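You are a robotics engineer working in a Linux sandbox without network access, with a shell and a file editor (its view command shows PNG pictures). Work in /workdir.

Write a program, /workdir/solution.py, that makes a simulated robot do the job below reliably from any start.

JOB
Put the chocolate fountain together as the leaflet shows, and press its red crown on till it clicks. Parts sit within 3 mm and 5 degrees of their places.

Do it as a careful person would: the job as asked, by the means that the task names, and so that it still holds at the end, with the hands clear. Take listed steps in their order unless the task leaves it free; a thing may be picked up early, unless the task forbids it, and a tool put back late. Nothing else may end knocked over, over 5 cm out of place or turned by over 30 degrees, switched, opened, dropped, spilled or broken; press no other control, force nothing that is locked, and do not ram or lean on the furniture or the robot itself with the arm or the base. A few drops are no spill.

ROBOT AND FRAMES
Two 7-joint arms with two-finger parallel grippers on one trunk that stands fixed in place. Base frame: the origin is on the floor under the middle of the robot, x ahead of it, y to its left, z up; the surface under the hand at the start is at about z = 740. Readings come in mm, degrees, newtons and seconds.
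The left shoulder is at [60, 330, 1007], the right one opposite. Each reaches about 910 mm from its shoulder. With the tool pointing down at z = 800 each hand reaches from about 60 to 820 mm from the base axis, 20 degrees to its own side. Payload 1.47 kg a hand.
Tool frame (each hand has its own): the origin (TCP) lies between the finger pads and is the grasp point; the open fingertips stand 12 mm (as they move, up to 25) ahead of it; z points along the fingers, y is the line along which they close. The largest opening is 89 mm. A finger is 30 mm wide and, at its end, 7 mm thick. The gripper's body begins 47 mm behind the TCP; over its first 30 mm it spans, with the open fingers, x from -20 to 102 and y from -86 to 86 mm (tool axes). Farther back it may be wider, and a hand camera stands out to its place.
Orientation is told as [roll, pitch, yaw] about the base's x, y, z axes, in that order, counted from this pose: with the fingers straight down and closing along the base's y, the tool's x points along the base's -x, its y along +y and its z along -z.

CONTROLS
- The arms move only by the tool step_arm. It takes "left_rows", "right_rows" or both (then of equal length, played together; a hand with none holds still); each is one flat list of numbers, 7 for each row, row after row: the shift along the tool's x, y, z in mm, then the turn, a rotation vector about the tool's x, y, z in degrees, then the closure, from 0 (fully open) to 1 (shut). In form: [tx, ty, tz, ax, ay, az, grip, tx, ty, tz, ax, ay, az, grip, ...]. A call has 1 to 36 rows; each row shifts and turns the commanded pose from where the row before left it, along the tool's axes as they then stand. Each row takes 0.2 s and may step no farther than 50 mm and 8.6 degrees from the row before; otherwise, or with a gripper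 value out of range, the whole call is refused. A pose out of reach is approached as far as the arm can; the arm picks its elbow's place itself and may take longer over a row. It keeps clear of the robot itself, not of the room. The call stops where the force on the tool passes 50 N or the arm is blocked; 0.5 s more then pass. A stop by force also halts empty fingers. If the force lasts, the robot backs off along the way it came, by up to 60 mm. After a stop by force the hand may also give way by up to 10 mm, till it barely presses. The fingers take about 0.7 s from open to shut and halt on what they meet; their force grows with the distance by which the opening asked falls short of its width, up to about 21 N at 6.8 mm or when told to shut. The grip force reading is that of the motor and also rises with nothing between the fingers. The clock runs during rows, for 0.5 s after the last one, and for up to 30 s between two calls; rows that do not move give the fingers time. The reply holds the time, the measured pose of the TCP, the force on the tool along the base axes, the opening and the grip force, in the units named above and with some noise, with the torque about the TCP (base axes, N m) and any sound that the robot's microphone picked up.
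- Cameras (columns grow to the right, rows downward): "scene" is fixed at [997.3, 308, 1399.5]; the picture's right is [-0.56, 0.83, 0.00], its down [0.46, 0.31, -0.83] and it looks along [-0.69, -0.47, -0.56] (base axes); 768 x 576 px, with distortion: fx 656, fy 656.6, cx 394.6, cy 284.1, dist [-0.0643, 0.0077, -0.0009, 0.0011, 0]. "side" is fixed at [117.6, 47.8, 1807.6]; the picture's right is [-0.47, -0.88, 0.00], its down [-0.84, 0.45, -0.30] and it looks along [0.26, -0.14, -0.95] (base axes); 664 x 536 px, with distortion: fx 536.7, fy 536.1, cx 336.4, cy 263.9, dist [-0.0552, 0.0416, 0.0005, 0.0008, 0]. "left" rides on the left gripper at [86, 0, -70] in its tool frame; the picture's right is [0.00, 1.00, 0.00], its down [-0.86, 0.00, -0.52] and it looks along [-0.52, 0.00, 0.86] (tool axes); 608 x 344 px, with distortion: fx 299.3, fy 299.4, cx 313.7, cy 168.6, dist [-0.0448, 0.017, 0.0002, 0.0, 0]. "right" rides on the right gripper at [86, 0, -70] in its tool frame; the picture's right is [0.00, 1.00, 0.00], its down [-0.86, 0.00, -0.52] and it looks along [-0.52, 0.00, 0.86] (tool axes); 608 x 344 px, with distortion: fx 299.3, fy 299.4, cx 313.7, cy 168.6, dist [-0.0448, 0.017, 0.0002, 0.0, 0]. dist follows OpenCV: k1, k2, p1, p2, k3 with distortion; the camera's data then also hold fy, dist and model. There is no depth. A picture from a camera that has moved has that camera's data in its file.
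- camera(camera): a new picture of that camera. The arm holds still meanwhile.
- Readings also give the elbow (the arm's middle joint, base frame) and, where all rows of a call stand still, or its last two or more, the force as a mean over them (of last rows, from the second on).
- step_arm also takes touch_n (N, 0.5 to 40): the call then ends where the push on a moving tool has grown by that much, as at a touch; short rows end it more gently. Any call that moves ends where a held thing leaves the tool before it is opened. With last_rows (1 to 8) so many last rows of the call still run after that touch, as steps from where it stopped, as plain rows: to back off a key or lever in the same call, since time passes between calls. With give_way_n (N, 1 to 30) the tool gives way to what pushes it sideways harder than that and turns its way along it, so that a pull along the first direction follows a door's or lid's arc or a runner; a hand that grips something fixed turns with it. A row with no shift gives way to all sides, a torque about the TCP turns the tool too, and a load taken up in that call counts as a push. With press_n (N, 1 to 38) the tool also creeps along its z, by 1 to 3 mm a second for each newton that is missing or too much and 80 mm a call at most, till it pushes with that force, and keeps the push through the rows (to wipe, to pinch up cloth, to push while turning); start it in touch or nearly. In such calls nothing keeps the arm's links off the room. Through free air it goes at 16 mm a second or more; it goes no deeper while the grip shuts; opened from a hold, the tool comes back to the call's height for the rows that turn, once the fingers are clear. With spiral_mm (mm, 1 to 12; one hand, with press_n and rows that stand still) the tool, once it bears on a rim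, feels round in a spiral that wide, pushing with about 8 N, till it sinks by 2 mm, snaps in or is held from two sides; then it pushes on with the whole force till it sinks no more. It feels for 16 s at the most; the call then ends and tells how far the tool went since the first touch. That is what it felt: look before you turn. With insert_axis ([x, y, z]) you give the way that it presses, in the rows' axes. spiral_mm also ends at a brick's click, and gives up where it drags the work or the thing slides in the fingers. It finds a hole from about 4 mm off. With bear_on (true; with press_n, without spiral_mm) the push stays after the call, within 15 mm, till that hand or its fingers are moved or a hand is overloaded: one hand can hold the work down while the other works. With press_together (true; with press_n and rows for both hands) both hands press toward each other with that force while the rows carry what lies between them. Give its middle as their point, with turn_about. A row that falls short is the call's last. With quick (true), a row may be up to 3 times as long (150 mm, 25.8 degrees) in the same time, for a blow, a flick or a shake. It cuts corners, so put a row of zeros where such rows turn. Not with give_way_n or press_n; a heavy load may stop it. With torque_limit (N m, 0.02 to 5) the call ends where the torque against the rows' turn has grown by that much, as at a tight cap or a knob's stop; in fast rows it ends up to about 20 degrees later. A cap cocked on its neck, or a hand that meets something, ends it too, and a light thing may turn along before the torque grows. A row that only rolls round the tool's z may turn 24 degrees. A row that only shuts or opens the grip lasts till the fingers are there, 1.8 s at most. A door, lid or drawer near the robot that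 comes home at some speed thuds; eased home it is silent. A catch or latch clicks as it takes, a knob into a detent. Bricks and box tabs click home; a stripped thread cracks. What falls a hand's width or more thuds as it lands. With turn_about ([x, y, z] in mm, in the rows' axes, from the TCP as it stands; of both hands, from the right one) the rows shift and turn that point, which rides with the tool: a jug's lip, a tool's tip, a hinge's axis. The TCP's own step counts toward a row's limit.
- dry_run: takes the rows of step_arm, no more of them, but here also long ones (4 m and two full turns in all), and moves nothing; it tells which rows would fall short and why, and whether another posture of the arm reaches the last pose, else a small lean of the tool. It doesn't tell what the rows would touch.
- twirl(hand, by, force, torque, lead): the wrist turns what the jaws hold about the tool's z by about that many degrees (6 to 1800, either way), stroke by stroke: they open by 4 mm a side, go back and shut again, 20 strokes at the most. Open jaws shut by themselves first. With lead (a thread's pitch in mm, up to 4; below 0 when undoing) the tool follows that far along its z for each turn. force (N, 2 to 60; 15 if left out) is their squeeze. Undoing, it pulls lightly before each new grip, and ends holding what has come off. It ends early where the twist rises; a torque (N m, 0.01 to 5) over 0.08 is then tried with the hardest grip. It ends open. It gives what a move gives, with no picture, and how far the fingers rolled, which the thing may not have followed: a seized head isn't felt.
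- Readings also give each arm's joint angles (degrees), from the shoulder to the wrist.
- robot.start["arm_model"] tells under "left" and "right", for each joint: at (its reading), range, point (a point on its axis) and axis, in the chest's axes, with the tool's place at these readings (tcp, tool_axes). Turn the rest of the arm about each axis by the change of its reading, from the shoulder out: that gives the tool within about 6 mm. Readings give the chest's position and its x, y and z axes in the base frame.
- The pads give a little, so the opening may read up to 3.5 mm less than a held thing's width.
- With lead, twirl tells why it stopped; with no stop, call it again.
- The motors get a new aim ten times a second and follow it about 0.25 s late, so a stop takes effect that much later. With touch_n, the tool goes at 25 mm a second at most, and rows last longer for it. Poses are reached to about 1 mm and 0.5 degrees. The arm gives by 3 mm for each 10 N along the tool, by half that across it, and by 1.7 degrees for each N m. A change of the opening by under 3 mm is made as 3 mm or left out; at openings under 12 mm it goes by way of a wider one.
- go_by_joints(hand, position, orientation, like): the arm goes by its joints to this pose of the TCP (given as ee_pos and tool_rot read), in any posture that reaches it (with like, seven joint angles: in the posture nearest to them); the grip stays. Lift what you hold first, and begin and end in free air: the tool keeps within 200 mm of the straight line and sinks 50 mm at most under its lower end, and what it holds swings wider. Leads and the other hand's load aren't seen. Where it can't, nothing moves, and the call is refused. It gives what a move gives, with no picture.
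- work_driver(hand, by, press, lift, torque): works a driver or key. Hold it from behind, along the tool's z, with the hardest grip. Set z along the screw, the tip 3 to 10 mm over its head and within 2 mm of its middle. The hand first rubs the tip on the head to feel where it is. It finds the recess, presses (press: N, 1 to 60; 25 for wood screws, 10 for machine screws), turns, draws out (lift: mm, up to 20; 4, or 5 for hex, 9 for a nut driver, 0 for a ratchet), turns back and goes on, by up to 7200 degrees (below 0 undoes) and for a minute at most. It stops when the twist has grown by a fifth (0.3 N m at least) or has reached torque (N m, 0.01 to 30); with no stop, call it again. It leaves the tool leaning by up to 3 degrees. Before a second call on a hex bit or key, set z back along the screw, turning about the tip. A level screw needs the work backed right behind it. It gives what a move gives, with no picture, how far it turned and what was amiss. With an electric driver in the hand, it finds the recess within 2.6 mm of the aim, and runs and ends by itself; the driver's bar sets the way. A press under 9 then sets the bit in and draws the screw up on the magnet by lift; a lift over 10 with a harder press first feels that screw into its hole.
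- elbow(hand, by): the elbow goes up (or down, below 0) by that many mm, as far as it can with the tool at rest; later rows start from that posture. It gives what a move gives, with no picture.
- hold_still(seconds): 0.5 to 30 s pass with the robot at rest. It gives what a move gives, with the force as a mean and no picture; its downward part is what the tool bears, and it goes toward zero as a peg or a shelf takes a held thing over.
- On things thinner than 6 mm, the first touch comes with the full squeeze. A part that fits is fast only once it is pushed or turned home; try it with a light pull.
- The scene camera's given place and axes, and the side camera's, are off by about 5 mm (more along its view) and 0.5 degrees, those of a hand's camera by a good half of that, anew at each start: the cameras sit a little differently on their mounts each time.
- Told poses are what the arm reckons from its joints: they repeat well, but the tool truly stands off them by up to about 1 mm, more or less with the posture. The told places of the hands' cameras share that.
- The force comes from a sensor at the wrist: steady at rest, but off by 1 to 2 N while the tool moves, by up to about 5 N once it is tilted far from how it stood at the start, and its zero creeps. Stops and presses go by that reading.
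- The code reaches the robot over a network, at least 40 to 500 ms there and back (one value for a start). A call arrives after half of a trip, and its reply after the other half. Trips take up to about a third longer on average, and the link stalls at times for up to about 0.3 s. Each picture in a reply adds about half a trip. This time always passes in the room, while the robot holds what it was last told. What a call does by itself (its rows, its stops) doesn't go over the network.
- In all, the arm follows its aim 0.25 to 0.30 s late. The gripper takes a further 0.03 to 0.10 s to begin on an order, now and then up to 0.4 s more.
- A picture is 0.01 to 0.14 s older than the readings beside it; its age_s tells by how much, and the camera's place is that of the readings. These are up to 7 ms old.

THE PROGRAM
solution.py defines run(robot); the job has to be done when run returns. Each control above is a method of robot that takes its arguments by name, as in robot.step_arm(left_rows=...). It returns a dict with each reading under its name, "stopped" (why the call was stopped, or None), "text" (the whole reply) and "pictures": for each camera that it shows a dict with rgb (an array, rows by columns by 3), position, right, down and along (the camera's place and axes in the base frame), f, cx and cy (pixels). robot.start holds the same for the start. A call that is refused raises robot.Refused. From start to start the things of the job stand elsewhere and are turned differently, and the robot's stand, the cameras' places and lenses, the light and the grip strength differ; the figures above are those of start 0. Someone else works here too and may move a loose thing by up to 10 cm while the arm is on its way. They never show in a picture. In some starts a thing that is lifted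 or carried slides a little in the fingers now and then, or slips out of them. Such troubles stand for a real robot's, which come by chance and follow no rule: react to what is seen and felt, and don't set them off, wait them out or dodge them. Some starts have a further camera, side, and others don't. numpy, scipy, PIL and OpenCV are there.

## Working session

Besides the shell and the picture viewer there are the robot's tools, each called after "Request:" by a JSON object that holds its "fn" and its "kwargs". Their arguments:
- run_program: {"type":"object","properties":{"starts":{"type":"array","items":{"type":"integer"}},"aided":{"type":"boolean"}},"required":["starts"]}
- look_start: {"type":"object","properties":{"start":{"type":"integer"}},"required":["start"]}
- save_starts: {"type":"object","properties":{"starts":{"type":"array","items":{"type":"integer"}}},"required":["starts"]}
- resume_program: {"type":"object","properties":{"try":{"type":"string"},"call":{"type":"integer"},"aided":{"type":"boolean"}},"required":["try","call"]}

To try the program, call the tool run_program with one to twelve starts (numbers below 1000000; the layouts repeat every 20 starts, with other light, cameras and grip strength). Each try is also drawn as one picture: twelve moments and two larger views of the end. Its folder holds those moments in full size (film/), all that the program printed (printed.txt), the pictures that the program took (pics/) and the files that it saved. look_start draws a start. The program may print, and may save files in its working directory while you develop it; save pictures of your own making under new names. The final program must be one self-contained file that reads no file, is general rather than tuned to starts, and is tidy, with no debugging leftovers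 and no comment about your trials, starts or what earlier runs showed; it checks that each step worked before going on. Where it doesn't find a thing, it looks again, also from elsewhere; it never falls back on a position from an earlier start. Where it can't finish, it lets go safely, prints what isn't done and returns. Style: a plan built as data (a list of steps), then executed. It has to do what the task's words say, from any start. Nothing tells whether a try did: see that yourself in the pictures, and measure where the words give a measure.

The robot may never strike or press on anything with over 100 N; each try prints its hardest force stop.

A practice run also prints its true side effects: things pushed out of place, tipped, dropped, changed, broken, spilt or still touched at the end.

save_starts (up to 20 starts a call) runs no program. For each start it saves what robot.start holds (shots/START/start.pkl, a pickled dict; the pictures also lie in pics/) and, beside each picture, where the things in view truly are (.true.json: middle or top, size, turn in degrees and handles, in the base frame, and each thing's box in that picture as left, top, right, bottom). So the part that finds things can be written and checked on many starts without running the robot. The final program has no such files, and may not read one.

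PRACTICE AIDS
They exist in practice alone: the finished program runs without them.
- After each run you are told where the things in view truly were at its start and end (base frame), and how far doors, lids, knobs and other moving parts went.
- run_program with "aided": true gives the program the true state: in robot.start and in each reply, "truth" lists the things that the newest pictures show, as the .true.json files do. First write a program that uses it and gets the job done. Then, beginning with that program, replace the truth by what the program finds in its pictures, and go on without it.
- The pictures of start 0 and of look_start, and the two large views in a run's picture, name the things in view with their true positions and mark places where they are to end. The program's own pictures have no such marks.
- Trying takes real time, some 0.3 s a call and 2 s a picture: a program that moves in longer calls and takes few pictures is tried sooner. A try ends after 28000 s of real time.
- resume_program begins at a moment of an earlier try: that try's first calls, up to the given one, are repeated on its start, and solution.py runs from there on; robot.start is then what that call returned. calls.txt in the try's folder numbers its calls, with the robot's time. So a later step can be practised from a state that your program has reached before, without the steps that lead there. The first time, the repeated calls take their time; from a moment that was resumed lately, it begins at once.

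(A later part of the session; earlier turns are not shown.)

```bash
cd /workdir && cat src/a_head.py src/b_geom.py src/c_shapes.py src/d_parts.py
```

```text
"""Puts the chocolate fountain together and presses its crown on.

Every part is a solid of revolution, found by fitting its outline to the edges in the hand cameras' pictures.
The arms' postures and ways are planned against a model of the table, the wall, the leaflet and the parts.
Lengths are in mm, forces in N, angles in degrees unless a name says otherwise.
"""
import re
from contextlib import contextmanager, suppress
from dataclasses import dataclass
from itertools import product

import cv2
import numpy as np
from scipy import ndimage
from scipy.sparse.csgraph import dijkstra
from scipy.spatial.distance import cdist
from scipy.spatial.transform import Rotation

# ---------------------------------------------------------------------------------------------------- geometry

HANDS = ("left", "right")
TABLE_Z = 740.0
UP = np.array([0.0, 0.0, 1.0])
TOOL_DOWN = np.diag([-1.0, 1.0, -1.0])


def other_hand(hand):
    return HANDS[1 - HANDS.index(hand)]


def turn(vector):
    """The rotation matrix of a rotation vector in degrees."""
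    return Rotation.from_rotvec(vector, degrees=True).as_matrix()


def turn_vector(matrix):
    return Rotation.from_matrix(matrix).as_rotvec(degrees=True)


def about_vertical(angles):
    return turn(np.multiply.outer(angles, UP))


def aligning(axis, wanted):
    """The smallest rotation that takes the one unit vector to the other."""
    normal = np.cross(axis, wanted)
    angle = np.arctan2(length(normal), np.sum(axis * wanted, -1))
    return turn(unit(normal) * np.degrees(angle)[..., None])


def length(vectors):
    return np.sqrt(np.sum(np.square(vectors), -1))


def unit(vectors):
    return vectors / np.maximum(length(vectors), 1e-9)[..., None]


def grid(*ranges):
    return np.stack(np.meshgrid(*ranges, indexing="ij"), -1).reshape(-1, len(ranges)).astype(float)


def span(reach, step):
    return np.arange(-int(reach / step), int(reach / step) + 1) * step


def ramp(value, low, high):
    return np.clip((value - low) / (high - low), 0, 1).astype(np.float32)


def box_distance(points, low, high):
    beyond = np.maximum(np.subtract(low, points), np.subtract(points, high))
    return length(np.maximum(beyond, 0)) + np.minimum(beyond.max(-1), 0)


@dataclass
class Pose:
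    """A place and its axes, or an array of them."""
    p: np.ndarray
    R: np.ndarray

    def __matmul__(self, other):
        return Pose(self.p + (self.R @ other.p[..., None])[..., 0], self.R @ other.R)

    def __getitem__(self, index):
        return Pose(self.p[index], self.R[index])

    def inverse(self):
        return Pose(-self.R.T @ self.p, self.R.T)

    def shifted(self, by):
        return Pose(self.p + by, self.R)

    def outward(self, points):
        return points @ np.swapaxes(self.R, -1, -2) + (self.p if self.p.ndim == 1 else self.p[..., None, :])

    def inward(self, points):
        return (points - self.p) @ self.R

    @property
    def axis(self):
        return self.R[..., 2]

    @property
    def lean(self):
        return np.degrees(np.arccos(np.clip(self.R[..., 2, 2], -1, 1)))


def upright(x, y, z=TABLE_Z):
    return Pose(np.array([x, y, z], float), np.eye(3))


ORIGIN = upright(0, 0, 0)


# ------------------------------------------------------------------------------------------------------- parts

def ring(radius, height, angles):
    return np.stack(np.broadcast_arrays(radius * np.cos(angles), radius * np.sin(angles), height), -1)


class Shape:
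    """A solid of revolution. Each loop runs anticlockwise in (radius, height); a third number marks a crease.

    bulk: tubes (radius, bottom, top, bore) that enclose it. helix: (radius, bottom, top, pitch) of a screw flight.
    mirror: the height up to which it mirrors the table when it stands, so that its colour tells nothing.
    leans: between which leans it may come to rest after a fall.
    """

    def __init__(self, colour, loops, bulk, helix=None, mirror=0, leans=(0, 55)):
        self.colour, self.helix, self.mirror, self.leans = colour, helix, mirror, leans
        self.bulk = np.array([(*tube, -np.inf)[:4] for tube in bulk])
        corners = [np.array([corner[:2] for corner in loop], float) for loop in loops]
        self.crease = np.array([len(corner) > 2 for loop in loops for corner in loop])
        self.start = np.vstack(corners)
        self.run = np.vstack([np.roll(c, -1, 0) - c for c in corners])
        self.normal = unit(self.run[:, ::-1] * [1, -1])
        self.normal_before = unit(np.vstack([c - np.roll(c, 1, 0) for c in corners])[:, ::-1] * [1, -1])
        self.radius, self.height = self.bulk[:, 0].max(), self.bulk[:, 2].max()
        self.reach = np.hypot(self.radius, self.height / 2)
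        self.patches, self.surface = self.spread(160, 0.2), self.spread(5000, 0)[0]
        self.spins = about_vertical(np.arange(0.0, 360.0, 60 if helix else 360))
        if helix:
            turns = (helix[2] - helix[1]) / helix[3]
            self.surface = np.vstack([self.surface, self.flight(np.linspace(0, 2 * np.pi * turns, 300))])

    def edges(self, eye, spacing):
        """Points and tangents of the creases and contours seen from the eye, and probes just off the surface."""
        found = []
        distance, bearing = np.hypot(eye[0], eye[1]) + 1e-6, np.arctan2(eye[1], eye[0])
        for (r, z), run, normal, before, crease in zip(self.start, self.run, self.normal, self.normal_before,
                                                       self.crease):
            if r > 1:
                angles = np.linspace(0, 2 * np.pi, int(np.clip(2 * np.pi * r / spacing, 10, 100)), endpoint=False)
                sight = np.stack([distance * np.cos(angles - bearing) - r, np.full_like(angles, eye[2] - z)], -1)
                facing, faced = sight @ normal > 0, sight @ before > 0
                angles = angles[(facing | faced) if crease else (facing != faced)]
                off = 0.4 * unit(normal + before)
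                found.append((ring(r, z, angles), ring(1, 0, angles + np.pi / 2), ring(r + off[0], z + off[1], angles)))
            size = np.hypot(*run)
            if normal[0] > 0.1 and size > 3:
                cosine = (normal[0] * r + normal[1] * (z - eye[2])) / (normal[0] * distance)
                if abs(cosine) < 0.95:
                    foreshortened = size * distance / np.hypot(distance, eye[2] - z)
                    count = int(np.clip(foreshortened / spacing, 1, 30))
                    share, sign = grid((np.arange(count) + 0.5) / count, [-1, 1]).T
                    angles, rs, zs = bearing + sign * np.arccos(cosine), r + share * run[0], z + share * run[1]
                    found.append((ring(rs, zs, angles), ring(*run / size, angles),
                                  ring(rs + 0.4 * normal[0], zs + 0.4 * normal[1], angles)))
        if self.helix:
            radius, bottom, top, pitch = self.helix
            found = [[column[~self.flight_hides(line[0], eye)] for column in line] for line in found]
            angles = np.arange(0, 2 * np.pi * (top - bottom) / pitch, max(spacing / radius, 0.3))
            angles = angles[np.cos(angles - bearing) > -0.3]
            tangents = unit(ring(radius, pitch / (2 * np.pi), angles + np.pi / 2))
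            found.append((self.flight(angles), tangents, self.flight(angles)))
        return [np.vstack(column) for column in zip(*found)]

    def spread(self, count, inset):
        """Points spread over the surface, that share of each side away from its ends, and the normals there."""
        area, k = np.cumsum(length(self.run) * (self.start[:, 0] + self.run[:, 0] / 2)), np.arange(count)
        side = np.searchsorted(area, (k + 0.5) / count * area[-1])
        r, z = (self.start[side] + self.run[side] * (inset + (1 - 2 * inset) * (k * 0.755 % 1))[:, None]).T
        return ring(r, z, k * 2.4), ring(*self.normal[side].T, k * 2.4)

    def skin(self, eye, up):
        """Points just off the surface that faces the eye, without those that mirror the table."""
        points, normals = self.patches
        plain = normals @ up > 0.8 if self.mirror and up[2] < 0.5 else points[:, 2] >= self.mirror
        return (points + 0.4 * normals)[plain & (np.sum(normals * unit(eye - points), 1) > 0.15)]

    def flight(self, angles):
        radius, bottom, _, pitch = self.helix
        return ring(radius, bottom + angles * pitch / (2 * np.pi), angles)

    def flight_hides(self, points, eye):
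        """Which of the points on a screw's core are seen through a turn of its flight."""
        radius, bottom, top, pitch = self.helix
        sight = (eye - points) / length((eye - points)[:, :2])[:, None]
        line = points + np.linspace(0, 0.9 * radius, 4)[:, None, None] * sight
        angles = np.unwrap(np.arctan2(line[..., 1], line[..., 0]), axis=0)
        turns = (np.clip(line[..., 2], bottom, top) - bottom) / pitch - angles / (2 * np.pi)
        beside = (line[..., 2].max(0) > bottom) & (line[..., 2].min(0) < top)
        return beside & (np.floor(turns.min(0) - 0.1) < np.floor(turns.max(0) + 0.1))

    def hides(self, points, eye):
        """Which of the points lie behind this solid."""
        sight = eye - points
        rise = np.where(np.abs(self.run[:, 1]) < 0.05, 0.05, self.run[:, 1])
        slope = self.run[:, 0] / rise
        r0, dr = self.start[:, 0] + slope * (points[:, 2:] - self.start[:, 1]), slope * sight[:, 2:]
        a = np.sum(sight[:, :2] ** 2, 1)[:, None] - dr ** 2
        b = np.sum(sight[:, :2] * points[:, :2], 1)[:, None] - r0 * dr
        c = np.sum(points[:, :2] ** 2, 1)[:, None] - r0 ** 2
        hidden = np.zeros(len(points), bool)
        with np.errstate(invalid="ignore", divide="ignore"):
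            root = np.sqrt(b * b - a * c)
            for t in ((-b - root) / a, (-b + root) / a):
                share = (points[:, 2:] + t * sight[:, 2:] - self.start[:, 1]) / rise
                hidden |= np.any((t > 0) & (t < 1) & (share >= 0) & (share <= 1), 1)
        return hidden

    def distance(self, points):
        """Distance from the enclosing tubes, below zero inside."""
        r, z = np.hypot(points[..., 0], points[..., 1])[..., None], points[..., 2:]
        side = np.maximum(r - self.bulk[:, 0], self.bulk[:, 3] - r)
        end = np.maximum(self.bulk[:, 1] - z, z - self.bulk[:, 2])
        outside = np.hypot(np.maximum(side, 0), np.maximum(end, 0))
        return np.min(outside + np.minimum(np.maximum(side, end), 0), -1)

    def attitudes(self, step):
        """Turns that cover upright and all its leans, so closely that its outline moves by about the step."""
        rise = np.linspace(1, -1, int(4 * np.pi * (self.reach / step) ** 2), endpoint=False)
        axes, lean = ring(np.sqrt(1 - rise ** 2), rise, 2.4 * np.arange(len(rise))), np.degrees(np.arccos(rise))
        return aligning(UP, axes[(lean == 0) | (lean > self.leans[0]) & (lean < self.leans[1])])

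    def resting(self, spots, R):
        """Its poses, turned by R, when its middle is over the spots and its lowest point is level with them."""
        depth = np.min(R[..., 2, :] @ self.surface.T, -1)
        return Pose(spots - R[..., 2] * [1, 1, 0] * self.height / 2 - np.multiply.outer(depth, UP), R)

    def balls(self):
        """Balls (x, y, z, radius) that roughly enclose it."""
        size = min(self.radius, self.height / 2)
        centres = np.outer(np.linspace(size, self.height - size, int(self.height / size)), UP)
        if self.radius > size:
            around = np.linspace(0, 2 * np.pi, int(4 * self.radius / size), endpoint=False)
            centres = np.vstack([centres[:1], ring(self.radius - size, size, around)])
        return np.column_stack([centres, np.full(len(centres), size + 3)])


class Board:
    """The leaflet on its stand, which leans back from a front edge on the table; used like a Shape."""

    colour, radius, height, reach = "grey", 232.0, 265.0, 267.0
    foot, rise, across = np.array([-96.5, 0, 0]), np.array([152.5, 0, 265]), np.array([0, 210.0, 0])
    normal = unit(np.cross(rise, across))

    def spots(self, shares):
        return self.foot + np.outer(shares[:, 0], self.rise) + np.outer(shares[:, 1], self.across)

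    def edges(self, eye, spacing):
        ends, sides = grid([0, 1], np.linspace(-1, 1, 40)), grid(np.linspace(0, 1, 30), [-1, 1])
        points = self.spots(np.vstack([ends, sides]))
        tangents = unit(np.repeat([self.across, self.rise], [len(ends), len(sides)], 0))
        return points, tangents, points + unit(eye - points)

    def skin(self, eye, up):
        points = self.spots(grid(np.linspace(0.03, 0.97, 9), np.linspace(-0.97, 0.97, 12)))
        return points + unit(eye - points)

    def hides(self, points, eye):
        sight = eye - points
        t = (self.foot - points) @ self.normal / (sight @ self.normal + 1e-9)
        met = points + t[:, None] * sight
        return (t > 0) & (t < 1) & (np.abs(met[:, 1]) < self.across[1]) & (met[:, 2] > 0) & (met[:, 2] < self.height)

    def distance(self, points):
        corner = self.across - self.foot
        return np.maximum((points - self.foot) @ self.normal, box_distance(points, -corner, corner + self.height * UP))


C = "crease"
SHAPES = {
    "leaflet": Board(),
    "base": Shape("red", [[(0, 0), (75.6, 0, C), (76, 13.4), (73.7, 13.5, C), (69.6, 38.8), (61.6, 61.5, C),
                           (8.4, 62, C), (8.2, 82.3), (7, 84, C), (2.8, 84), (2.8, 97), (2, 98.5), (0, 98.5)]],
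                  [(88, 0, 42), (69, 42, 63), (8.4, 63, 85), (3, 85, 99)]),
    "basin": Shape("grey", [[(10.5, 0), (58, 0), (69.6, 7.5), (78.5, 16.7), (81.6, 27.4), (83, 35.6, C), (78.8, 37, C),
                             (78.2, 26.5), (73, 14), (57, 3.7), (12.4, 3.7, C), (12.3, 18), (10.3, 21, C), (9.1, 21, C),
                             (9.1, 1.3)]],
                   [(66, 0, 4), (13, 4, 21), (77, 4, 14, 57), (84, 14, 37, 72)]),
    "auger": Shape("any", [[(3.5, 0), (11.8, 0, C), (11.8, 4.4), (7.5, 16), (4.8, 16), (4.8, 136.5, C), (2.9, 136.5),
                            (2.9, 152), (1.5, 154), (0, 154), (0, 14), (3.5, 14)]],
                   [(12, 0, 139), (3, 139, 154)], helix=(11.7, 12, 133, 17.5), leans=(55, 125)),
    "tower": Shape("grey", [[(14, 0), (25.7, 0, C), (25.6, 61.7, C), (22.7, 61.5, C), (22.6, 94, C), (19.8, 94, C),
                             (19.6, 126.2, C), (16.9, 126.2, C), (16.6, 160, C), (13.1, 160, C), (13.1, 1)]],
                   [(26, 0, 62), (23, 62, 94), (20, 94, 127), (17, 127, 160)], mirror=110, leans=(65, 115)),
    "large tier": Shape("grey", [[(59.7, 0, C), (56.8, 6.6), (46.9, 16), (27.8, 22, C), (27.9, 34, C), (23.3, 34, C),
                                  (23.4, 20.2, C), (43, 14), (53, 6), (56, 0)]],
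                        [(60, 0, 12), (48, 12, 21), (28, 21, 34)]),
    "middle tier": Shape("grey", [[(49.7, 0, C), (45.7, 7.2), (40.2, 13.3), (24.7, 18.7, C), (24.8, 31, C),
                                   (20.3, 31, C), (20.5, 17.1, C), (35, 12), (43, 6), (46, 0)]],
                         [(50, 0, 11), (42, 11, 18), (25, 18, 31)]),
    "small tier": Shape("grey", [[(39.8, 0, C), (34, 11.1, C), (21.9, 16.1, C), (21.9, 28, C), (17.3, 28, C),
                                  (17.5, 14.1, C), (31, 8), (36, 0)]],
                        [(40, 0, 12), (22, 12, 28)]),
    "crown": Shape("red", [[(18, 0), (19.6, 0, C), (19.8, 9.9, C), (27.4, 12.7, C), (27.4, 29.7, C), (25.4, 30, C),
                            (24.9, 16, C), (13.1, 16, C), (13.1, 12), (17.2, 12), (17.2, 1)]],
                   [(20, 0, 10), (28, 10, 30)], leans=(0, 180)),
    "guide": Shape("grey", [[(20, 0, C), (24, 0, C), (24.1, 3, C), (19.8, 3, C)],
                            [(4, 0), (7.5, 0), (7.5, 30.3), (5.9, 32.6, C), (0, 32.6), (0, 20), (4, 20)]],
                   [(24, 0, 4), (8, 4, 33)], leans=(0, 180)),
    "peg": Shape("any", [[(0, 0), (31.8, 0, C), (31.8, 9, C), (0, 9)]], [(32, 0, 10), (3, 10, 24)]),
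}


class Body:
    """A thing and where it is; the pose's origin is the middle of its bottom."""

    def __init__(self, name, pose):
        self.name, self.shape, self.pose = name, SHAPES[name], pose

    @property
    def middle(self):
        return self.pose.p + self.pose.axis * self.shape.height / 2

    @property
    def stands(self):
        return self.pose.lean < 3 and self.pose.p[2] < TABLE_Z + 3

    @property
    def top(self):
        return self.pose.p + self.pose.axis * self.shape.height
```

```bash
cd /workdir && cat src/e_vision.py src/g_plan.py src/h_motion.py
```

```text
# ------------------------------------------------------------------------------------------------------ vision

FULL_OPENING = 89.0
PAD_HALF_WIDTH = 15.0
CAMERA = Pose(np.array([86.2, 0.0, -69.2]),
              Rotation.from_matrix([[0, -0.8559, -0.5172], [1, 0, 0], [0, -0.5172, 0.8559]]).as_matrix())


def fingertip(opening):
    """How far the fingertips stand ahead of the TCP."""
    return np.sqrt(55.0 ** 2 - (opening / 2 - 9.0) ** 2) - 30.0


def finger_boxes(opening):
    inner, tip = opening / 2, fingertip(opening)
    return [np.array([[-17, side * (inner - 0.7), -45], [17, side * (inner + 15), tip + 1.5]]) for side in (-1, 1)]


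class View:
    """An undistorted picture with its camera, its edges and its colour classes.

    arms: the balls of the arms that may be in the way. mounts: the corrections of the cameras' told poses.
    """

    def __init__(self, name, picture, arms, mounts, tcp=None, opening=None):
        self.name, self.mounts, self.opening, self.offset = name, mounts, opening, np.zeros(3)
        axes = np.array([picture["right"], picture["down"], picture["along"]], float).T
        self.told = Pose(np.array(picture["position"], float), Rotation.from_matrix(axes).as_matrix())
        if name in HANDS:
            self.tool = Pose(tcp, self.told.R @ CAMERA.R.T)
            self.told = self.tool @ CAMERA
        self.focal = np.array([picture["f"], picture.get("fy", picture["f"])], np.float32)
        self.centre = np.array([picture["cx"], picture["cy"]], np.float32)
        self.size = np.array(picture["rgb"].shape[1::-1], np.float32)
        lens = np.array([[self.focal[0], 0, self.centre[0]], [0, self.focal[1], self.centre[1]], [0, 0, 1]])
        maps = cv2.initUndistortRectifyMap(lens, np.array(picture.get("dist", np.zeros(5)), float), None, lens,
                                           picture["rgb"].shape[1::-1], cv2.CV_32FC1)
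        rgb = cv2.remap(picture["rgb"].astype(np.float32), *maps, cv2.INTER_CUBIC, borderMode=cv2.BORDER_REPLICATE)
        self.rgb = cv2.GaussianBlur(np.maximum(rgb, 0), (0, 0), 0.6)
        log = np.log(cv2.GaussianBlur(self.rgb, (0, 0), 0.6) + 20)
        slope = cv2.Sobel(log, cv2.CV_32F, 1, 0, scale=1 / 8) + 1j * cv2.Sobel(log, cv2.CV_32F, 0, 1, scale=1 / 8)
        self.edge = (np.sum(slope ** 2, -1) / (np.sum(np.abs(slope) ** 2, -1) + 0.045 ** 2)).astype(np.complex64)
        self.colour = self.colour_classes(log)
        self.covered = self.robot_depths(*map(np.concatenate, zip(*arms)))

    @staticmethod
    def colour_classes(log):
        redness, yellowness, light = log[..., 0] - log[..., 1], log[..., 1] - log[..., 2], log[..., 1]
        woody = (yellowness > 0.15) & (redness < 0.45) & (light > np.percentile(light, 95) - 0.7)
        tint, shine = (np.median(yellowness[woody]), np.median(light[woody])) if woody.mean() > 0.03 else (0.38, 5.0)
        yellow, red = ramp(yellowness, tint - 0.24, tint - 0.12), ramp(redness - yellowness, 0.15, 0.35)
        dark = ramp(light, shine - 0.3, shine - 0.8)
        return {"wood": yellow * (1 - red), "red": red, "grey": np.maximum(1 - yellow, dark) * (1 - red),
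                "any": 1 - red, "pale": 1 - dark}

    def robot_depths(self, centres, radii):
        """For each pixel, the depth beyond which the robot hides everything."""
        depths = np.full(self.edge.shape, 1e5, np.float32)
        local = self.camera.inward(centres)
        for k in np.argsort(-local[:, 2]):
            if local[k, 2] > radii[k] and length(local[k, :2]) < 3 * local[k, 2]:
                size = self.focal[0] * radii[k] / local[k, 2]
                cv2.circle(depths, self.project(centres[k]).astype(int).tolist(), int(size), local[k, 2], -1)
        for box in finger_boxes(self.opening) if self.name in HANDS else []:
            corners = self.project(self.tool.outward(grid(*box.T))).astype(np.int32)
            cv2.fillConvexPoly(depths, cv2.convexHull(corners), 135)
        return depths

    @property
    def camera(self):
        """The told pose, corrected by what is known of the camera's mount."""
        return (self.told @ self.mounts[self.name]).shifted(self.offset)

    def sharpness(self, point):
        """Pixels for each mm at the point's distance."""
        return self.focal[0] / length(self.camera.p - point)

    def project(self, points):
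        return self.pixels(self.camera.inward(points))

    def pixels(self, local):
        return local[..., :2] / np.maximum(local[..., 2:], 1.0) * self.focal + self.centre

    def inside(self, pixels, border=3):
        return np.all((pixels > border) & (pixels < self.size - 1 - border), -1)

    def sample(self, layer, points, shifts=np.zeros((1, 3))):
        """A layer's values at the shifted points, and which of these are in sight."""
        camera = self.camera
        local = camera.inward(points).astype(np.float32) + (shifts @ camera.R).astype(np.float32)[:, None]
        pixels = self.pixels(local)
        spots = np.clip(pixels + 0.5, 0, self.size - 1).astype(np.int32)
        index = spots[..., 1] * layer.shape[1] + spots[..., 0]
        return layer.take(index), self.inside(pixels) & (local[..., 2] < self.covered.take(index))

    def unhidden(self, points, bodies):
        """Which points lie neither behind the bodies nor, close up, behind the fingers."""
        eye, hidden = self.camera.p, np.zeros(len(points), bool)
        sight = unit(points - eye)
        for body in bodies:
            near = length(np.cross(sight, body.middle - eye)) < body.shape.reach
            if near.any():
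                hidden[near] |= body.shape.hides(body.pose.inward(points[near]), body.pose.inward(eye))
        near = self.camera.inward(points)[:, 2] < 140
        for box in finger_boxes(self.opening) if self.name in HANDS and near.any() else []:
            start = self.tool.inward(points[near])
            ends = (box[:, None] - start) / (self.tool.inward(eye) - start + 1e-9)
            hidden[near] |= np.maximum(ends.min(0).max(1), 0) < np.minimum(ends.max(0).min(1), 1)
        return ~hidden

    def edges(self, body, others, pixels_apart):
        """The body's unhidden edge points, their unit normals in the picture, and how many it shows when clear."""
        eye = body.pose.inward(self.camera.p)
        points, tangents, probes = body.shape.edges(eye, pixels_apart / self.sharpness(body.middle))
        seen = ~body.shape.hides(probes, eye)
        count = seen.sum()
        seen &= self.unhidden(body.pose.outward(probes), [other for other in others if other is not body])
        points, tangents = body.pose.outward(points[seen]), tangents[seen] @ body.pose.R.T
        along = unit(self.project(points + 0.1 * tangents) - self.project(points))
        return points, along[:, ::-1] * [1, -1], count

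    def match(self, bodies, others=(), shifts=np.zeros((1, 3)), pixels_apart=6):
        """For each shift of the bodies: how well they match the picture, and which share of them it shows."""
        tally, others = np.zeros((5, len(shifts))), {*bodies, *others}
        for body in bodies:
            points, normals, count = self.edges(body, others, pixels_apart)
            edge, seen = self.sample(self.edge, points, shifts)
            support = (edge * ((normals[:, 0] - 1j * normals[:, 1]) ** 2).astype(np.complex64)).real
            skin = body.pose.outward(body.shape.skin(body.pose.inward(self.camera.p), body.pose.R[2]))
            colour, painted = self.sample(self.colour[body.shape.colour], skin[self.unhidden(skin, others)], shifts)
            tally[:4] += [np.sum(support * seen, 1), seen.sum(1), np.sum(colour * painted, 1), painted.sum(1)]
            tally[4] += count
        support, seen, colour, painted, count = tally
        return support / (seen + 10) * (0.3 + 0.7 * np.minimum(1.4 * colour / (painted + 1), 1)), seen / (count + 1)

    def misses(self, pixels, normals, reach):
        """How far along its normal the best edge near each pixel lies, and how much that is to be trusted."""
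        steps = np.arange(-reach - 1, reach + 1.01, 0.5)
        line = pixels[:, None] + steps[:, None] * normals[:, None]
        along = (normals[:, ::-1] * [1, -1])[:, None]
        profile = sum(cv2.remap(self.rgb, (line + side * along).astype(np.float32), None, cv2.INTER_CUBIC)
                      for side in (-1.2, 0, 1.2)) / 3
        slope = length(profile[:, 2:] - profile[:, :-2])
        contrast = slope / (profile[:, 1:-1].mean(-1) + 30)
        peak = (slope[:, 1:-1] >= slope[:, :-2]) & (slope[:, 1:-1] > slope[:, 2:])
        trust = peak * contrast[:, 1:-1] ** 2 / (contrast[:, 1:-1] ** 2 + 0.06 ** 2)
        best = np.argmax(trust * np.exp(-(steps[2:-2] / reach) ** 2), 1)
        rows = np.arange(len(pixels))
        low, mid, high = (slope[rows, best + k] for k in range(3))
        between = np.clip(0.25 * (high - low) / np.maximum(2 * mid - low - high, 1e-6), -0.25, 0.25)
        return steps[2:-2][best] + between, trust[rows, best]


class RoughView(View):
    """A view for a rough search: its edges are blurred, and the known bodies and what they hide are left out."""

    def __init__(self, view, known):
        vars(self).update(vars(view))
        unexplained, depths = np.ones(view.edge.shape, np.uint8), view.covered.copy()
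        for body in known:
            pixels = view.project(view.edges(body, known, 3)[0]).astype(np.int32)
            for pixel in pixels:
                cv2.circle(unexplained, pixel.tolist(), 3, 0, -1)
            if body.name == "leaflet" and len(pixels):
                cv2.fillConvexPoly(unexplained, cv2.convexHull(pixels), 0)
            elif body.name != "leaflet":
                local = view.camera.inward(body.pose.outward(body.shape.surface))
                local = local[view.inside(view.pixels(local)) & (local[:, 2] > 0)]
                np.minimum.at(depths, tuple(view.pixels(local).astype(int).T[::-1]), local[:, 2] + 10)
        self.covered = ndimage.minimum_filter(depths, 4)
        edge, strength, pale = (ndimage.gaussian_filter(layer, 3.5) for layer in
                                (view.edge * unexplained, np.abs(view.edge) * unexplained, view.colour["pale"]))
        self.edge = edge / (np.abs(edge) + 0.15)
        self.tangle = np.minimum(strength - np.abs(edge), 0.35) * ramp(pale, 0, 0.4)

    def match(self, bodies, others=(), shifts=np.zeros((1, 3)), pixels_apart=9):
        """A screw is known by its pale tangle of edges, whose directions cancel when they are blurred."""
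        if not bodies[0].shape.helix:
            return super().match(bodies, (), shifts, pixels_apart)
        tangle, seen = self.sample(self.tangle, np.linspace(bodies[0].pose.p, bodies[0].top, 20), shifts)
        return np.sum(tangle * seen, 1) / (seen.sum(1) + 2), seen.mean(1)


def seek(views, bodies, others, reach, step, slack=0.0):
    """The best level shift of the bodies within reach (x, y), and its score; the views may disagree by slack."""
    xs, ys = span(reach[0], step), span(reach[1], step)
    shifts, tile = grid(xs, ys, [0]).reshape(len(xs), len(ys), 3), 28
    total, weight = np.zeros((2, len(xs), len(ys)))
    for view in views:
        score, share = np.zeros((2, len(xs), len(ys)))
        for i, j in grid(range(0, len(xs), tile), range(0, len(ys), tile)).astype(int):
            part = np.s_[i:i + tile, j:j + tile]
            centre, flat = shifts[part].mean((0, 1)), shifts[part].reshape(-1, 3)
            if view.inside(view.project(bodies[0].middle + flat[::7]), -60).any():
                moved = [Body(body.name, body.pose.shifted(centre)) for body in bodies]
                matches = view.match(moved, others, flat - centre)
                score[part], share[part] = (layer.reshape(shifts[part].shape[:2]) for layer in matches)
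        total += ndimage.maximum_filter(score, 1 + 2 * int(slack / step)) * share
        weight += share
    score = total / (weight + 0.25)
    for other in others:
        if isinstance(other.shape, Shape) and other.pose.p[2] < TABLE_Z + 30 and min(reach) > other.shape.radius:
            apart = length((bodies[0].middle + shifts - other.middle)[..., :2])
            score[apart < 0.8 * max(other.shape.radius, bodies[0].shape.radius)] = 0
    score = 0.9 * score + 0.1 * ndimage.uniform_filter(score, 1 + 2 * int(slack / step))
    return shifts.reshape(-1, 3)[score.argmax()], score.max()


def fit(sightings, freedoms, others=(), views=(), cameras=(), reaches=(4, 3, 2, 2, 1.5, 1.5)):
    """Moves bodies so that their edges lie on those in the pictures.

    sightings: pairs (view, body). freedoms: triples (bodies that move as one, frame, spreads), the spreads being
    the expected shifts and turns along the frame's axes, about its origin. The small errors of place of the given
    views, and the mounts of the given cameras, are fitted as well.
    """
    for view in views:
        view.offset = np.zeros(3)
    others = {*others, *(body for bodies, _, _ in freedoms for body in bodies)}
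    spreads = np.concatenate([spread for _, _, spread in freedoms]
                             + [np.repeat([3, 0.4] if name in HANDS else [8, 0.7], 3) for name in cameras]
                             + [[0.4 if cameras else 1.2] * 3] * len(views))
    first_camera, first_view = 6 * len(freedoms), 6 * (len(freedoms) + len(cameras))
    stiffness, total = 1 / np.maximum(spreads, 1e-4) ** 2, np.zeros(len(spreads))

    def leverage(points, pull, frame):
        return np.hstack([pull @ frame.R, np.radians(np.cross(points - frame.p, pull) @ frame.R)])

    for reach in reaches:
        normal, wanted = np.diag(stiffness), -stiffness * total
        for view, body in sightings:
            points, normals, _ = view.edges(body, others, 4)
            pixels = view.project(points)
            seen = view.inside(pixels, reach + 3) & view.sample(view.edge, points)[1][0]
            if seen.sum() < 8:
                continue
            points, normals, pixels = points[seen], normals[seen], pixels[seen]
            miss, trust = view.misses(pixels, normals, reach)
            weight = trust / (1 + (miss / (0.35 * reach)) ** 2)
            weight *= min(1.0, 80 / (weight.sum() + 1e-9)) / 0.4 ** 2
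            pull = np.stack([np.sum((view.project(points + 0.1 * axis) - pixels) * normals, 1) / 0.1
                             for axis in np.eye(3)], 1)
            rows = np.zeros((len(points), len(spreads)))
            for k, (bodies, frame, _) in enumerate(freedoms):
                if body in bodies:
                    rows[:, 6 * k:6 * k + 6] = leverage(points, pull, frame)
            if view.name in cameras:
                k = first_camera + 6 * cameras.index(view.name)
                rows[:, k:k + 6] = -leverage(points, pull, view.camera)
            if view in views:
                k = first_view + 3 * views.index(view)
                rows[:, k:k + 3] = -pull
            normal += rows.T @ (rows * weight[:, None])
            wanted += rows.T @ (miss * weight)
        change = np.linalg.solve(normal, wanted)
        total += change
        for k, (bodies, frame, _) in enumerate(freedoms):
            motion = frame @ Pose(change[6 * k:6 * k + 3], turn(change[6 * k + 3:6 * k + 6])) @ frame.inverse()
            for body in bodies:
                body.pose = motion @ body.pose
        for name, step in zip(cameras, change[first_camera:first_view].reshape(-1, 6)):
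            views[0].mounts[name] = views[0].mounts[name] @ Pose(step[:3], turn(step[3:]))
        for k, view in enumerate(views):
            view.offset = view.offset + change[first_view + 3 * k:first_view + 3 * k + 3]


# -------------------------------------------------------------------------------------------------------- plan

@dataclass(frozen=True)
class Grasp:
    """A way to hold a part.

    width: between the fingers. floor: the height of the fingertips over the part's bottom.
    tilt: of the tool from the part's axis; below zero, the camera is uppermost. cost: against other grasps.
    short: how far above its seat the part has to be let go, for the hand to stay off the tower.
    """
    width: float
    floor: float
    tilt: float
    cost: float = 0.0
    short: float = 0.0

    @property
    def aside(self):
        return abs(self.tilt) > 45

    @property
    def held(self):
        """The part's pose in the tool's frame."""
        sine, cosine = np.sin(np.radians(self.tilt)), np.cos(np.radians(self.tilt))
        up, ahead = np.array([-sine, 0, -cosine]), np.array([-cosine, 0, sine])
        side = -1 if self.tilt < 0 else 1
        corner = np.array([side * PAD_HALF_WIDTH, 0, fingertip(self.width)])
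        inset = 2 * PAD_HALF_WIDTH * max(cosine, 0) - 8 if self.aside else PAD_HALF_WIDTH * (1 - self.tilt / 45) ** 2
        return Pose(corner + side * inset * ahead - self.floor * up, np.array([ahead, np.cross(up, ahead), up]).T)

    @property
    def opening(self):
        return min(self.width + 26, FULL_OPENING)


def from_above(width, floor):
    return tuple(Grasp(width, floor, tilt, cost) for tilt, cost in ((0, 0), (15, 25), (30, 50), (45, 90)))


def from_aside(*places):
    """Grasps for a part that has fallen over, at places (width, floor) along it, the best place first."""
    return tuple(Grasp(width, floor, tilt, 300 + 60 * rank + abs(tilt + 75))
                 for rank, (width, floor) in enumerate(places) for tilt in (-75, -60, -90, -105, 75))


@dataclass(frozen=True)
class Step:
    """One step of the job.

    fit, seat: the heights of the part's bottom over the table where its fit gets tight, and when it is home.
    proud: how far above its seat it rests unpressed. sway: how far it is looked for turned in the fingers.
    nests: whether it goes into its bearer, and not over it.
    """
    action: str
    part: str
    onto: str
    fit: float
    seat: float
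    grasps: tuple
    proud: float = 0.0
    sway: float = 15.0
    nests: bool = False


PLAN = [
    Step("place", "basin", "base", fit=84, seat=62, grasps=from_above(25, 7)[:3]),
    Step("place", "auger", "base", fit=99, seat=84,
         grasps=from_above(23.5, 114) + from_aside(*product([23.5], (72, 98, 45, 20, 115, -5)))),
    Step("place", "tower", "basin", fit=84, seat=66,
         grasps=from_above(33.4, 130) + from_aside((39.3, 97), (45.3, 65), (33.4, 130), (51.3, 30), (51.3, 0))),
    Step("place", "large tier", "tower", fit=140, seat=108,
         grasps=(Grasp(53.6, 23, 45), Grasp(53.6, 23, 0, 200, short=42), Grasp(53.6, 23, 20, 220, short=40))),
    Step("place", "middle tier", "tower", fit=175, seat=143,
         grasps=(Grasp(48, 20, 0, short=8), Grasp(48, 20, 15, 25, short=7), *from_above(48, 20)[2:])),
    Step("place", "small tier", "tower", fit=212, seat=178, grasps=from_above(43.5, 17)),
    Step("place", "crown", "tower", fit=226.5, seat=214, grasps=from_above(55.5, 14), proud=1.5),
    Step("press", "crown", "tower", fit=226.5, seat=214, grasps=from_above(46, 30)),
    Step("place", "guide", "crown", fit=244.5, seat=230, grasps=from_above(15.6, 18) + from_aside((15.6, 18)),
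         sway=0, nests=True),
]


# ------------------------------------------------------------------------------------------------------ motion

BEARINGS = np.arange(0.0, 360.0, 15.0)


class Setback(Exception):
    """Something that didn't work, and can be tried afresh."""


class NoWay(Setback):
    """An arm can't get where it should."""


class Motion:
    """The robot's readings, moves and pictures. orders: the tools' commanded poses, from which the rows count."""

    def __init__(self, robot):
        self.robot, self.state, self.room = robot, dict(robot.start), Room(robot.start)
        self.closure = {hand: float(np.clip(1 - self.opening(hand) / FULL_OPENING, 0, 1)) for hand in HANDS}
        self.mounts = dict.fromkeys([*HANDS, "scene", "side"], ORIGIN)
        self.orders = {hand: self.tool(hand) for hand in HANDS}
        self.load = dict.fromkeys(HANDS)
        self.clicks = 0

    def call(self, control, **arguments):
        """Runs a control; returns why it was stopped, if it was."""
        reply = getattr(self.robot, control)(**arguments)
        self.state.update(reply)
        self.room.joints = {hand: np.array(self.state[f"{hand}_joint angles"]) for hand in HANDS}
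        self.clicks += bool(re.search(r"heard:.*(snap|click)", reply["text"]))
        return reply["stopped"]

    def note_order(self, hand, pose):
        """Blends the pose that was asked for, None after a stop, with the measured one, which moves in small steps."""
        tool = self.tool(hand)
        trusted = pose and length(pose.p - tool.p) < 1.6
        self.orders[hand] = pose.shifted(0.35 * (tool.p - pose.p)) if trusted else tool

    def tool(self, hand):
        R = Rotation.from_euler("xyz", self.state[f"{hand}_tool_rot"], degrees=True).as_matrix()
        return Pose(np.array(self.state[f"{hand}_ee_pos"], float), R @ TOOL_DOWN)

    def opening(self, hand):
        return self.state[f"{hand}_gripper_width"]

    def force(self, hand):
        return np.array(self.state[f"{hand}_contact_force"], float)

    def view(self, camera):
        """The newest picture of a camera."""
        picture, arms = self.state["pictures"][camera], [self.room.arm_balls(hand) for hand in HANDS if hand != camera]
        if camera in HANDS:
            return View(camera, picture, arms, self.mounts, self.tool(camera).p, self.opening(camera))
        return View(camera, picture, arms, self.mounts)

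    def look(self, camera):
        self.call("camera", camera=camera)
        return self.view(camera)

    def play(self, hand, rows, **options):
        flat = [float(number) for row in rows for number in (*row, self.closure[hand])]
        return self.call("step_arm", **{f"{hand}_rows": flat}, **options)

    def grip(self, hand, opening):
        self.closure[hand] = float(np.clip(1 - opening / FULL_OPENING, 0, 1))
        self.play(hand, np.zeros((2, 6)))

    def move(self, hand, goal, stride=20.0, **options):
        """Moves the tool on a straight line; returns why it was stopped, if it was."""
        way, stopped = self.orders[hand].inverse() @ goal, None
        twist = turn_vector(way.R)
        count = int(max(length(way.p) / stride, length(twist) / 5)) + 1
        shifts = way.p @ turn(np.outer(np.arange(count), twist / count)) / count
        for rows in np.array_split(np.hstack([shifts, np.tile(twist / count, (count, 1))]), (count + 35) // 36):
            stopped = stopped or self.play(hand, rows, **options)
        self.note_order(hand, None if stopped else goal)
        return stopped

    def tool_balls(self, hand):
        balls, load = hand_balls(self.opening(hand)), self.load[hand]
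        if load is None:
            return balls
        carried = load.shape.balls()
        return np.vstack([balls, np.column_stack([load.pose.outward(carried[:, :3]), carried[:, 3]])])

    def travel(self, hand, choices, goals):
        """Goes by the joints to one of the goals, in the best posture that can be reached; returns which goal."""
        arm, load = self.room.arms[hand], self.load[hand]
        for _, which, postures in choices[:3] + choices[3:60:8]:
            way = self.room.route(hand, postures[0], self.tool_balls(hand), load and load.pose.axis)
            if way is None:
                continue
            stops = []
            for start, end in zip([self.room.joints[hand]] + way, way):
                carried = length(arm.tool(end).p - arm.tool(start).p) if load else 0
                count = max(np.abs(end - start).max() / 60, carried / 50)
                stops += list(np.linspace(start, end, int(count) + 2)[1:])
            try:
                for joints in stops:
                    pose = goals[which] if joints is stops[-1] else arm.tool(joints)
                    angles = Rotation.from_matrix(pose.R @ TOOL_DOWN).as_euler("xyz", degrees=True)
                    stopped = self.call("go_by_joints", hand=hand, position=pose.p.tolist(),
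                                        orientation=angles.tolist(), like=joints.tolist())
                    self.note_order(hand, None if stopped else pose)
                    if stopped:
                        raise Setback(f"the {hand} arm was {stopped}")
            except self.robot.Refused:
                continue
            return which
        raise NoWay(f"the {hand} arm finds no free way")

    def look_at(self, hand, point, distance, bearing=None, tilt=0.0, avoid=None):
        """Takes a picture of a point from about that distance, bearing and tilt of the tool."""
        bearings, tilts, distances = grid(BEARINGS, [0, 15, 30, 45], [distance, 1.2 * distance]).T
        R = about_vertical(bearings) @ turn(np.outer(tilts, [0, -1, 0])) @ TOOL_DOWN
        goals = Pose(point - R @ CAMERA.p - distances[:, None] * (R @ CAMERA.axis), R)
        costs = np.abs(tilts - tilt) + 100 * (distances / distance - 1)
        if bearing is not None:
            costs += np.abs((bearings - bearing + 180) % 360 - 180)
        self.travel(hand, self.room.postures(hand, [goals], self.tool_balls(hand), (), costs, 20, avoid), goals)
        return self.look(hand)
```

```bash
cd /workdir && cat src/i_sight.py
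```

```text
# ------------------------------------------------------------------------------------------------------ finding

SURE = 0.4
FOUND = 0.3
LIKELY = 0.24
GONE = 0.2
TALLEST = 250.0
TABLE_REACH = (350, 450)
LEVEL = [20, 20, 0, 0, 0, 0]
SURVEY = [(480, 260, 90, 440), (480, 230, 0, 460), (500, 60, -90, 440)]
CLOSE_LOOKS = [(230, 20, 0), (250, -90, 30)]
LOOSE_PARTS = ["base", "basin", "large tier", "middle tier", "small tier", "crown", "guide", "tower", "auger"]


def find_wall(views):
    """The wall's y, from where the table's wood ends on the right; None if that isn't in sight."""
    ys, xs = np.arange(-900, -330, 2.0), np.arange(300, 900, 10.0)
    points, evidence = grid(ys, xs, [TABLE_Z])[:, [1, 0, 2]], np.zeros(len(ys))
    for view in views:
        wood, seen = (layer.reshape(len(ys), -1) for layer in view.sample(view.colour["wood"], points))
        step = ndimage.convolve1d(wood, np.repeat([1, -1], 15) / 15, axis=0)
        evidence += np.sum(step * ndimage.minimum_filter1d(seen, 30, axis=0), 1)
    return ys[evidence.argmax()] - WALL_GAP if evidence.max() > 12 else None


def stances(name, spot):
    """The ways in which a thing may stand at a spot; each is a list of bodies."""
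    standing = upright(*spot[:2])
    if name == "leaflet":
        return [[Body(name, Pose(standing.p, R))] for R in about_vertical(span(21, 3.0))]
    if name == "auger":
        return [[Body(name, Pose(standing.p + SHAPES["peg"].bulk[0, 2] * UP, R)), Body("peg", standing)]
                for R in SHAPES[name].spins]
    return [[Body(name, standing)]]


def freedom(bodies, spreads):
    """Lets the bodies move as one; a screw may also turn about its axis."""
    spin = 30 if bodies[0].shape is SHAPES["auger"] else 3 if bodies[0].shape is SHAPES["leaflet"] else 0
    return bodies, Pose(bodies[0].middle, np.eye(3)), np.add(spreads, [0, 0, 0, 0, 0, spin])


class Sight(Motion):
    """Finds the things and keeps track of them.

    stack: the parts of the fountain that are in place. lost: the names of things that have to be looked for.
    put_off: those that have been looked for in vain.
    """

    def __init__(self, robot):
        super().__init__(robot)
        self.bodies, self.stack, self.lost, self.put_off = self.room.bodies, [], set(), set()

    def others(self, bodies):
        names = self.lost | self.put_off | {body.name for body in bodies}
        held = [Body(load.name, self.tool(hand) @ load.pose) for hand, load in self.load.items() if load]
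        return [body for body in [*self.bodies.values(), *held] if body.name not in names]

    def together(self, name):
        """The thing, and what it stands on or bears."""
        body, peg = self.bodies[name], self.bodies.get("peg")
        if body in self.stack:
            return self.stack
        return [body, peg] if peg and name == "auger" and length(body.pose.p - peg.pose.p) < 15 else [body]

    def search(self, views, choices, reach, slack=0.0):
        """The choice of bodies, shifted within reach, that best matches the views, and its score."""
        sharpness = max(view.sharpness(choices[0][0].middle) for view in views)
        step = np.clip(2.7 / sharpness, 1.0, 5.0) * (2 if choices[0][0].name == "leaflet" else 1)
        others = self.others(choices[0])
        results = [seek(views, bodies, others, reach, step, slack) for bodies in choices]
        best = max(range(len(choices)), key=lambda k: results[k][1])
        return [Body(body.name, body.pose.shifted(results[best][0])) for body in choices[best]], results[best][1]

    def overview(self, hand):
        """Pictures of that hand's side of the table."""
        side, views = self.room.arms[hand].side, []
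        for x, y, bearing, distance in SURVEY:
            with suppress(Setback):
                point = np.array([x, self.room.middle + side * y, TABLE_Z])
                views.append(self.look_at(hand, point, distance, side * bearing))
        return views

    def survey(self):
        """Finds the wall and all things on the table, and how each hand's camera sits on its mount."""
        room = self.room
        first = [self.view(camera) for camera in self.state["pictures"]]
        room.wall = find_wall(first) or room.wall
        with room.keeping_above(TALLEST):
            views = self.overview("left") + self.overview("right")
        room.wall = find_wall(views) or room.wall
        for name in ["leaflet"] + LOOSE_PARTS:
            x, reach = (800, (160, 260)) if name == "leaflet" else (560, TABLE_REACH)
            bodies, score = self.search(views + first * (name == "leaflet"), stances(name, (x, room.middle)), reach, 8)
            self.note("survey", name, bodies[0].pose.p, score)
            self.bodies.update({body.name: body for body in bodies})
            if score < LIKELY:
                self.lost.add(name)
        self.stack.append(self.bodies["base"])
        self.calibrate(views, (9, 7, 5, 4, 3, 2))
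        for hand, arm in room.arms.items():
            for distance, bearing, tilt in CLOSE_LOOKS:
                self.find_lost(hand)
                with suppress(Setback):
                    views.append(self.look_at(hand, self.stack[0].middle, distance, arm.side * bearing, tilt))
                    self.check_table(views[-1])
            self.look_at(hand, self.stack[0].middle + 90 * UP, 380, -arm.side * 80, 30)
        scene = self.look("scene")
        shift = seek([scene], self.stack + self.others(self.stack), [], (30, 30), 2.5)[0]
        self.mounts["scene"] = Pose(-shift @ scene.told.R, np.eye(3))
        self.calibrate(views + [scene], (6, 5, 4, 3, 2, 2, 1.5, 1.5))

    def presence(self, view, bodies):
        """How well the view shows the bodies near their place; None if it doesn't show enough of that place."""
        if view.match(bodies, self.others(bodies))[1][0] < 0.35:
            return None
        return self.search([view], [bodies], (10, 10))[1]

    def check_table(self, view):
        """Notes the things that the view should show and doesn't."""
        for name in set(LOOSE_PARTS) & set(self.bodies) - self.lost - self.put_off:
            bodies = self.together(name)
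            if bodies[0].name == name and view.match(bodies, self.others(bodies))[1][0] > 0.7:
                self.note("check", name, self.bodies[name].pose.p, self.presence(view, bodies), length(view.camera.p - bodies[0].middle))
                if self.presence(view, bodies) < GONE:
                    self.lost.add(name)

    def calibrate(self, views, reaches):
        bodies = self.others([])
        sightings = [(view, body) for view in views for body in bodies if (self.presence(view, [body]) or 0) > GONE]
        leaflet = [body for body in bodies if body.name == "leaflet"]
        parts = [freedom([body], LEVEL) for body in bodies if body not in leaflet]
        fit([pair for pair in sightings if pair[1] not in leaflet], parts, leaflet, views, [*HANDS, "scene"], reaches)
        fit([(view, body) for view in views for body in leaflet], [freedom([body], LEVEL) for body in leaflet],
            bodies, reaches=(8, 6, 4, 3))

    def score(self, views, bodies, shifts=np.zeros((1, 3))):
        """How well the views show the shifted bodies; the sharper views count for more."""
        scores, shares = np.swapaxes([view.match(bodies, self.others(bodies), shifts) for view in views], 0, 1)
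        sharpness = np.array([view.sharpness(bodies[0].middle) for view in views])
        return sharpness @ (scores * shares) / (sharpness @ shares + 0.1 * sharpness.mean())

    def best_match(self, views, name, poses, shifts, costs=0.0):
        """The part in that one of the poses, and with that one of the shifts, which the views show best."""
        scores = np.array([self.score(views, [Body(name, pose)], shifts) for pose in poses]) - costs
        which, shift = np.unravel_index(scores.argmax(), scores.shape)
        return Body(name, poses[which].shifted(shifts[shift]))

    def confirm(self, views, bodies, least=FOUND):
        """Corrects where the bodies stand, if the views show them near there with at least that score."""
        moved = self.search(views, [bodies], (10, 10))[0]
        loose = freedom(moved, [4, 4, 1.5, 1.5, 1.5, 0] if bodies[0].pose.lean > 3 else [4, 4, 0, 0, 0, 0])
        fit(list(product(views, moved)), [loose], self.others(bodies), views)
        self.note("confirm", bodies[0].name, moved[0].pose.p, self.score(views, moved)[0])
        if self.score(views, moved)[0] < least:
            return False
        for body, found in zip(bodies, moved):
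            body.pose = found.pose
        return True

    def find_lost(self, hand, needed="base"):
        """Looks for the things that aren't where they were. One that isn't found can wait till it is needed."""
        self.lost |= self.put_off & {needed}
        while self.lost:
            name = max(self.lost, key=lambda name: (name == "base", name == needed, name))
            tallest = TALLEST if name == "base" else max(110, *(SHAPES[lost].height + 20 for lost in self.lost))
            with self.room.keeping_above(tallest):
                found, views = self.find(hand, name)
            if not found and name in ("base", needed):
                raise Setback(f"the {name} can't be found")
            self.lost.remove(name)
            self.put_off.add(name)
            if found:
                self.put_off.remove(name)
                for body in found:
                    self.bodies.setdefault(body.name, body).pose = body.pose
                self.check_table(views[0])

    def looks(self, hand, point, distance):
        """Pictures of a point from three sides, by this hand where it is free and gets there."""
        for bearing in (0, 90, -90):
            for free in [free for free in (hand, other_hand(hand)) if not self.load[free]]:
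                with suppress(NoWay):
                    yield self.look_at(free, point, distance, bearing)
                    break

    def find(self, hand, name):
        """Looks near where the thing was, and then all over the table; returns its bodies, and the views."""
        spot = np.array([*self.bodies[name].middle[:2], TABLE_Z])
        views = list(self.looks(hand, (spot + self.bodies[name].pose.p) / 2, 380))
        for heights in ([0], np.arange(12, 110, 12)) if views else ():
            if found := self.identify(hand, views, name, spot, (170, 170), heights, SURE):
                return found, views
        views += [view for free in HANDS if not self.load[free] for view in self.overview(free)]
        spot = np.array([560, self.room.middle, TABLE_Z])
        return views and self.identify(hand, views, name, spot, TABLE_REACH, [0], FOUND), views

    def identify(self, hand, views, name, spot, reach, heights, least):
        """The thing's bodies, if it stands within reach of the spot, or if a closer look shows it fallen there."""
        body = name != "base" and self.locate(views, name, spot, reach, heights)
        score = self.score(views, [body])[0] if body else 0
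        self.note("fallen", name, body.middle, body.pose.lean, score) if body else 0
        standing = self.search(views, stances(name, spot) if body else [self.stack], reach)[0]
        stands = self.confirm(views, standing, least)
        if score > (self.score(views, standing[:1])[0] + 0.02 if stands else LIKELY) and not (stands and body.stands):
            views = views + list(self.looks(hand, body.middle, 270))
            body = self.refine(views, body)
            self.note("fallen", name, body.middle, body.pose.lean, self.score(views, [body])[0])
            if body.stands:
                body.pose = Pose(upright(*body.middle[:2]).p, aligning(body.pose.axis, UP) @ body.pose.R)
            if self.score(views, [body])[0] > (FOUND if body.shape.height > 100 else SURE):
                return [body]
        return stands and standing

    def locate(self, views, name, spot, reach, heights):
        """The part in the attitude and place that the views show best, its lowest point at one of the heights."""
        shape, guesses, distinct = SHAPES[name], [], [self.bodies[name]]
        rough = [RoughView(view, self.others([])) for view in views]
        for R, height in product(shape.attitudes(10), heights):
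            pose = shape.resting(spot + height * UP, R)
            shift, score = seek(rough, [Body(name, pose)], [] if height else self.stack[:1], reach, 9)
            guesses.append((score, Body(name, pose.shifted(shift))))
        for _, body in sorted(guesses, key=lambda guess: -guess[0]):
            if all(length(body.top - other.top) + length(body.pose.p - other.pose.p) > 24 for other in distinct):
                distinct.append(body)
            if len(distinct) == 12:
                break
        return max((self.refine(views, body) for body in distinct), key=lambda body: self.score(views, [body])[0])

    def refine(self, views, body):
        """Fits a rough pose to the views; it is also tried end for end, and a screw at several turns."""
        shape, middle = body.shape, upright(0, 0, body.shape.height / 2)
        either_end = np.concatenate([shape.spins, turn([180, 0, 0]) @ shape.spins])
        nods = turn(grid(span(4, 4), span(4, 4), [0]))
        for turns, slides, reaches in ((shape.spins, grid(*[span(9, 3)] * 3), (7, 5, 4, 3)),
                                       (either_end, grid([0], [0], span(30, 1.5)), (4, 3, 2)),
                                       (nods, grid(*[span(4, 2)] * 3), (3, 2, 2, 1.5))):
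            poses = [body.pose @ Pose(middle.p, R) @ middle.inverse() for R in turns]
            body = self.best_match(views, body.name, poses, slides @ body.pose.R.T)
            loose = [body], body.pose @ middle, [8, 8, 8, 8, 8, 20 if shape.helix else 0]
            fit(list(product(views, [body])), [loose], self.others([body]), reaches=reaches)
        return body
```

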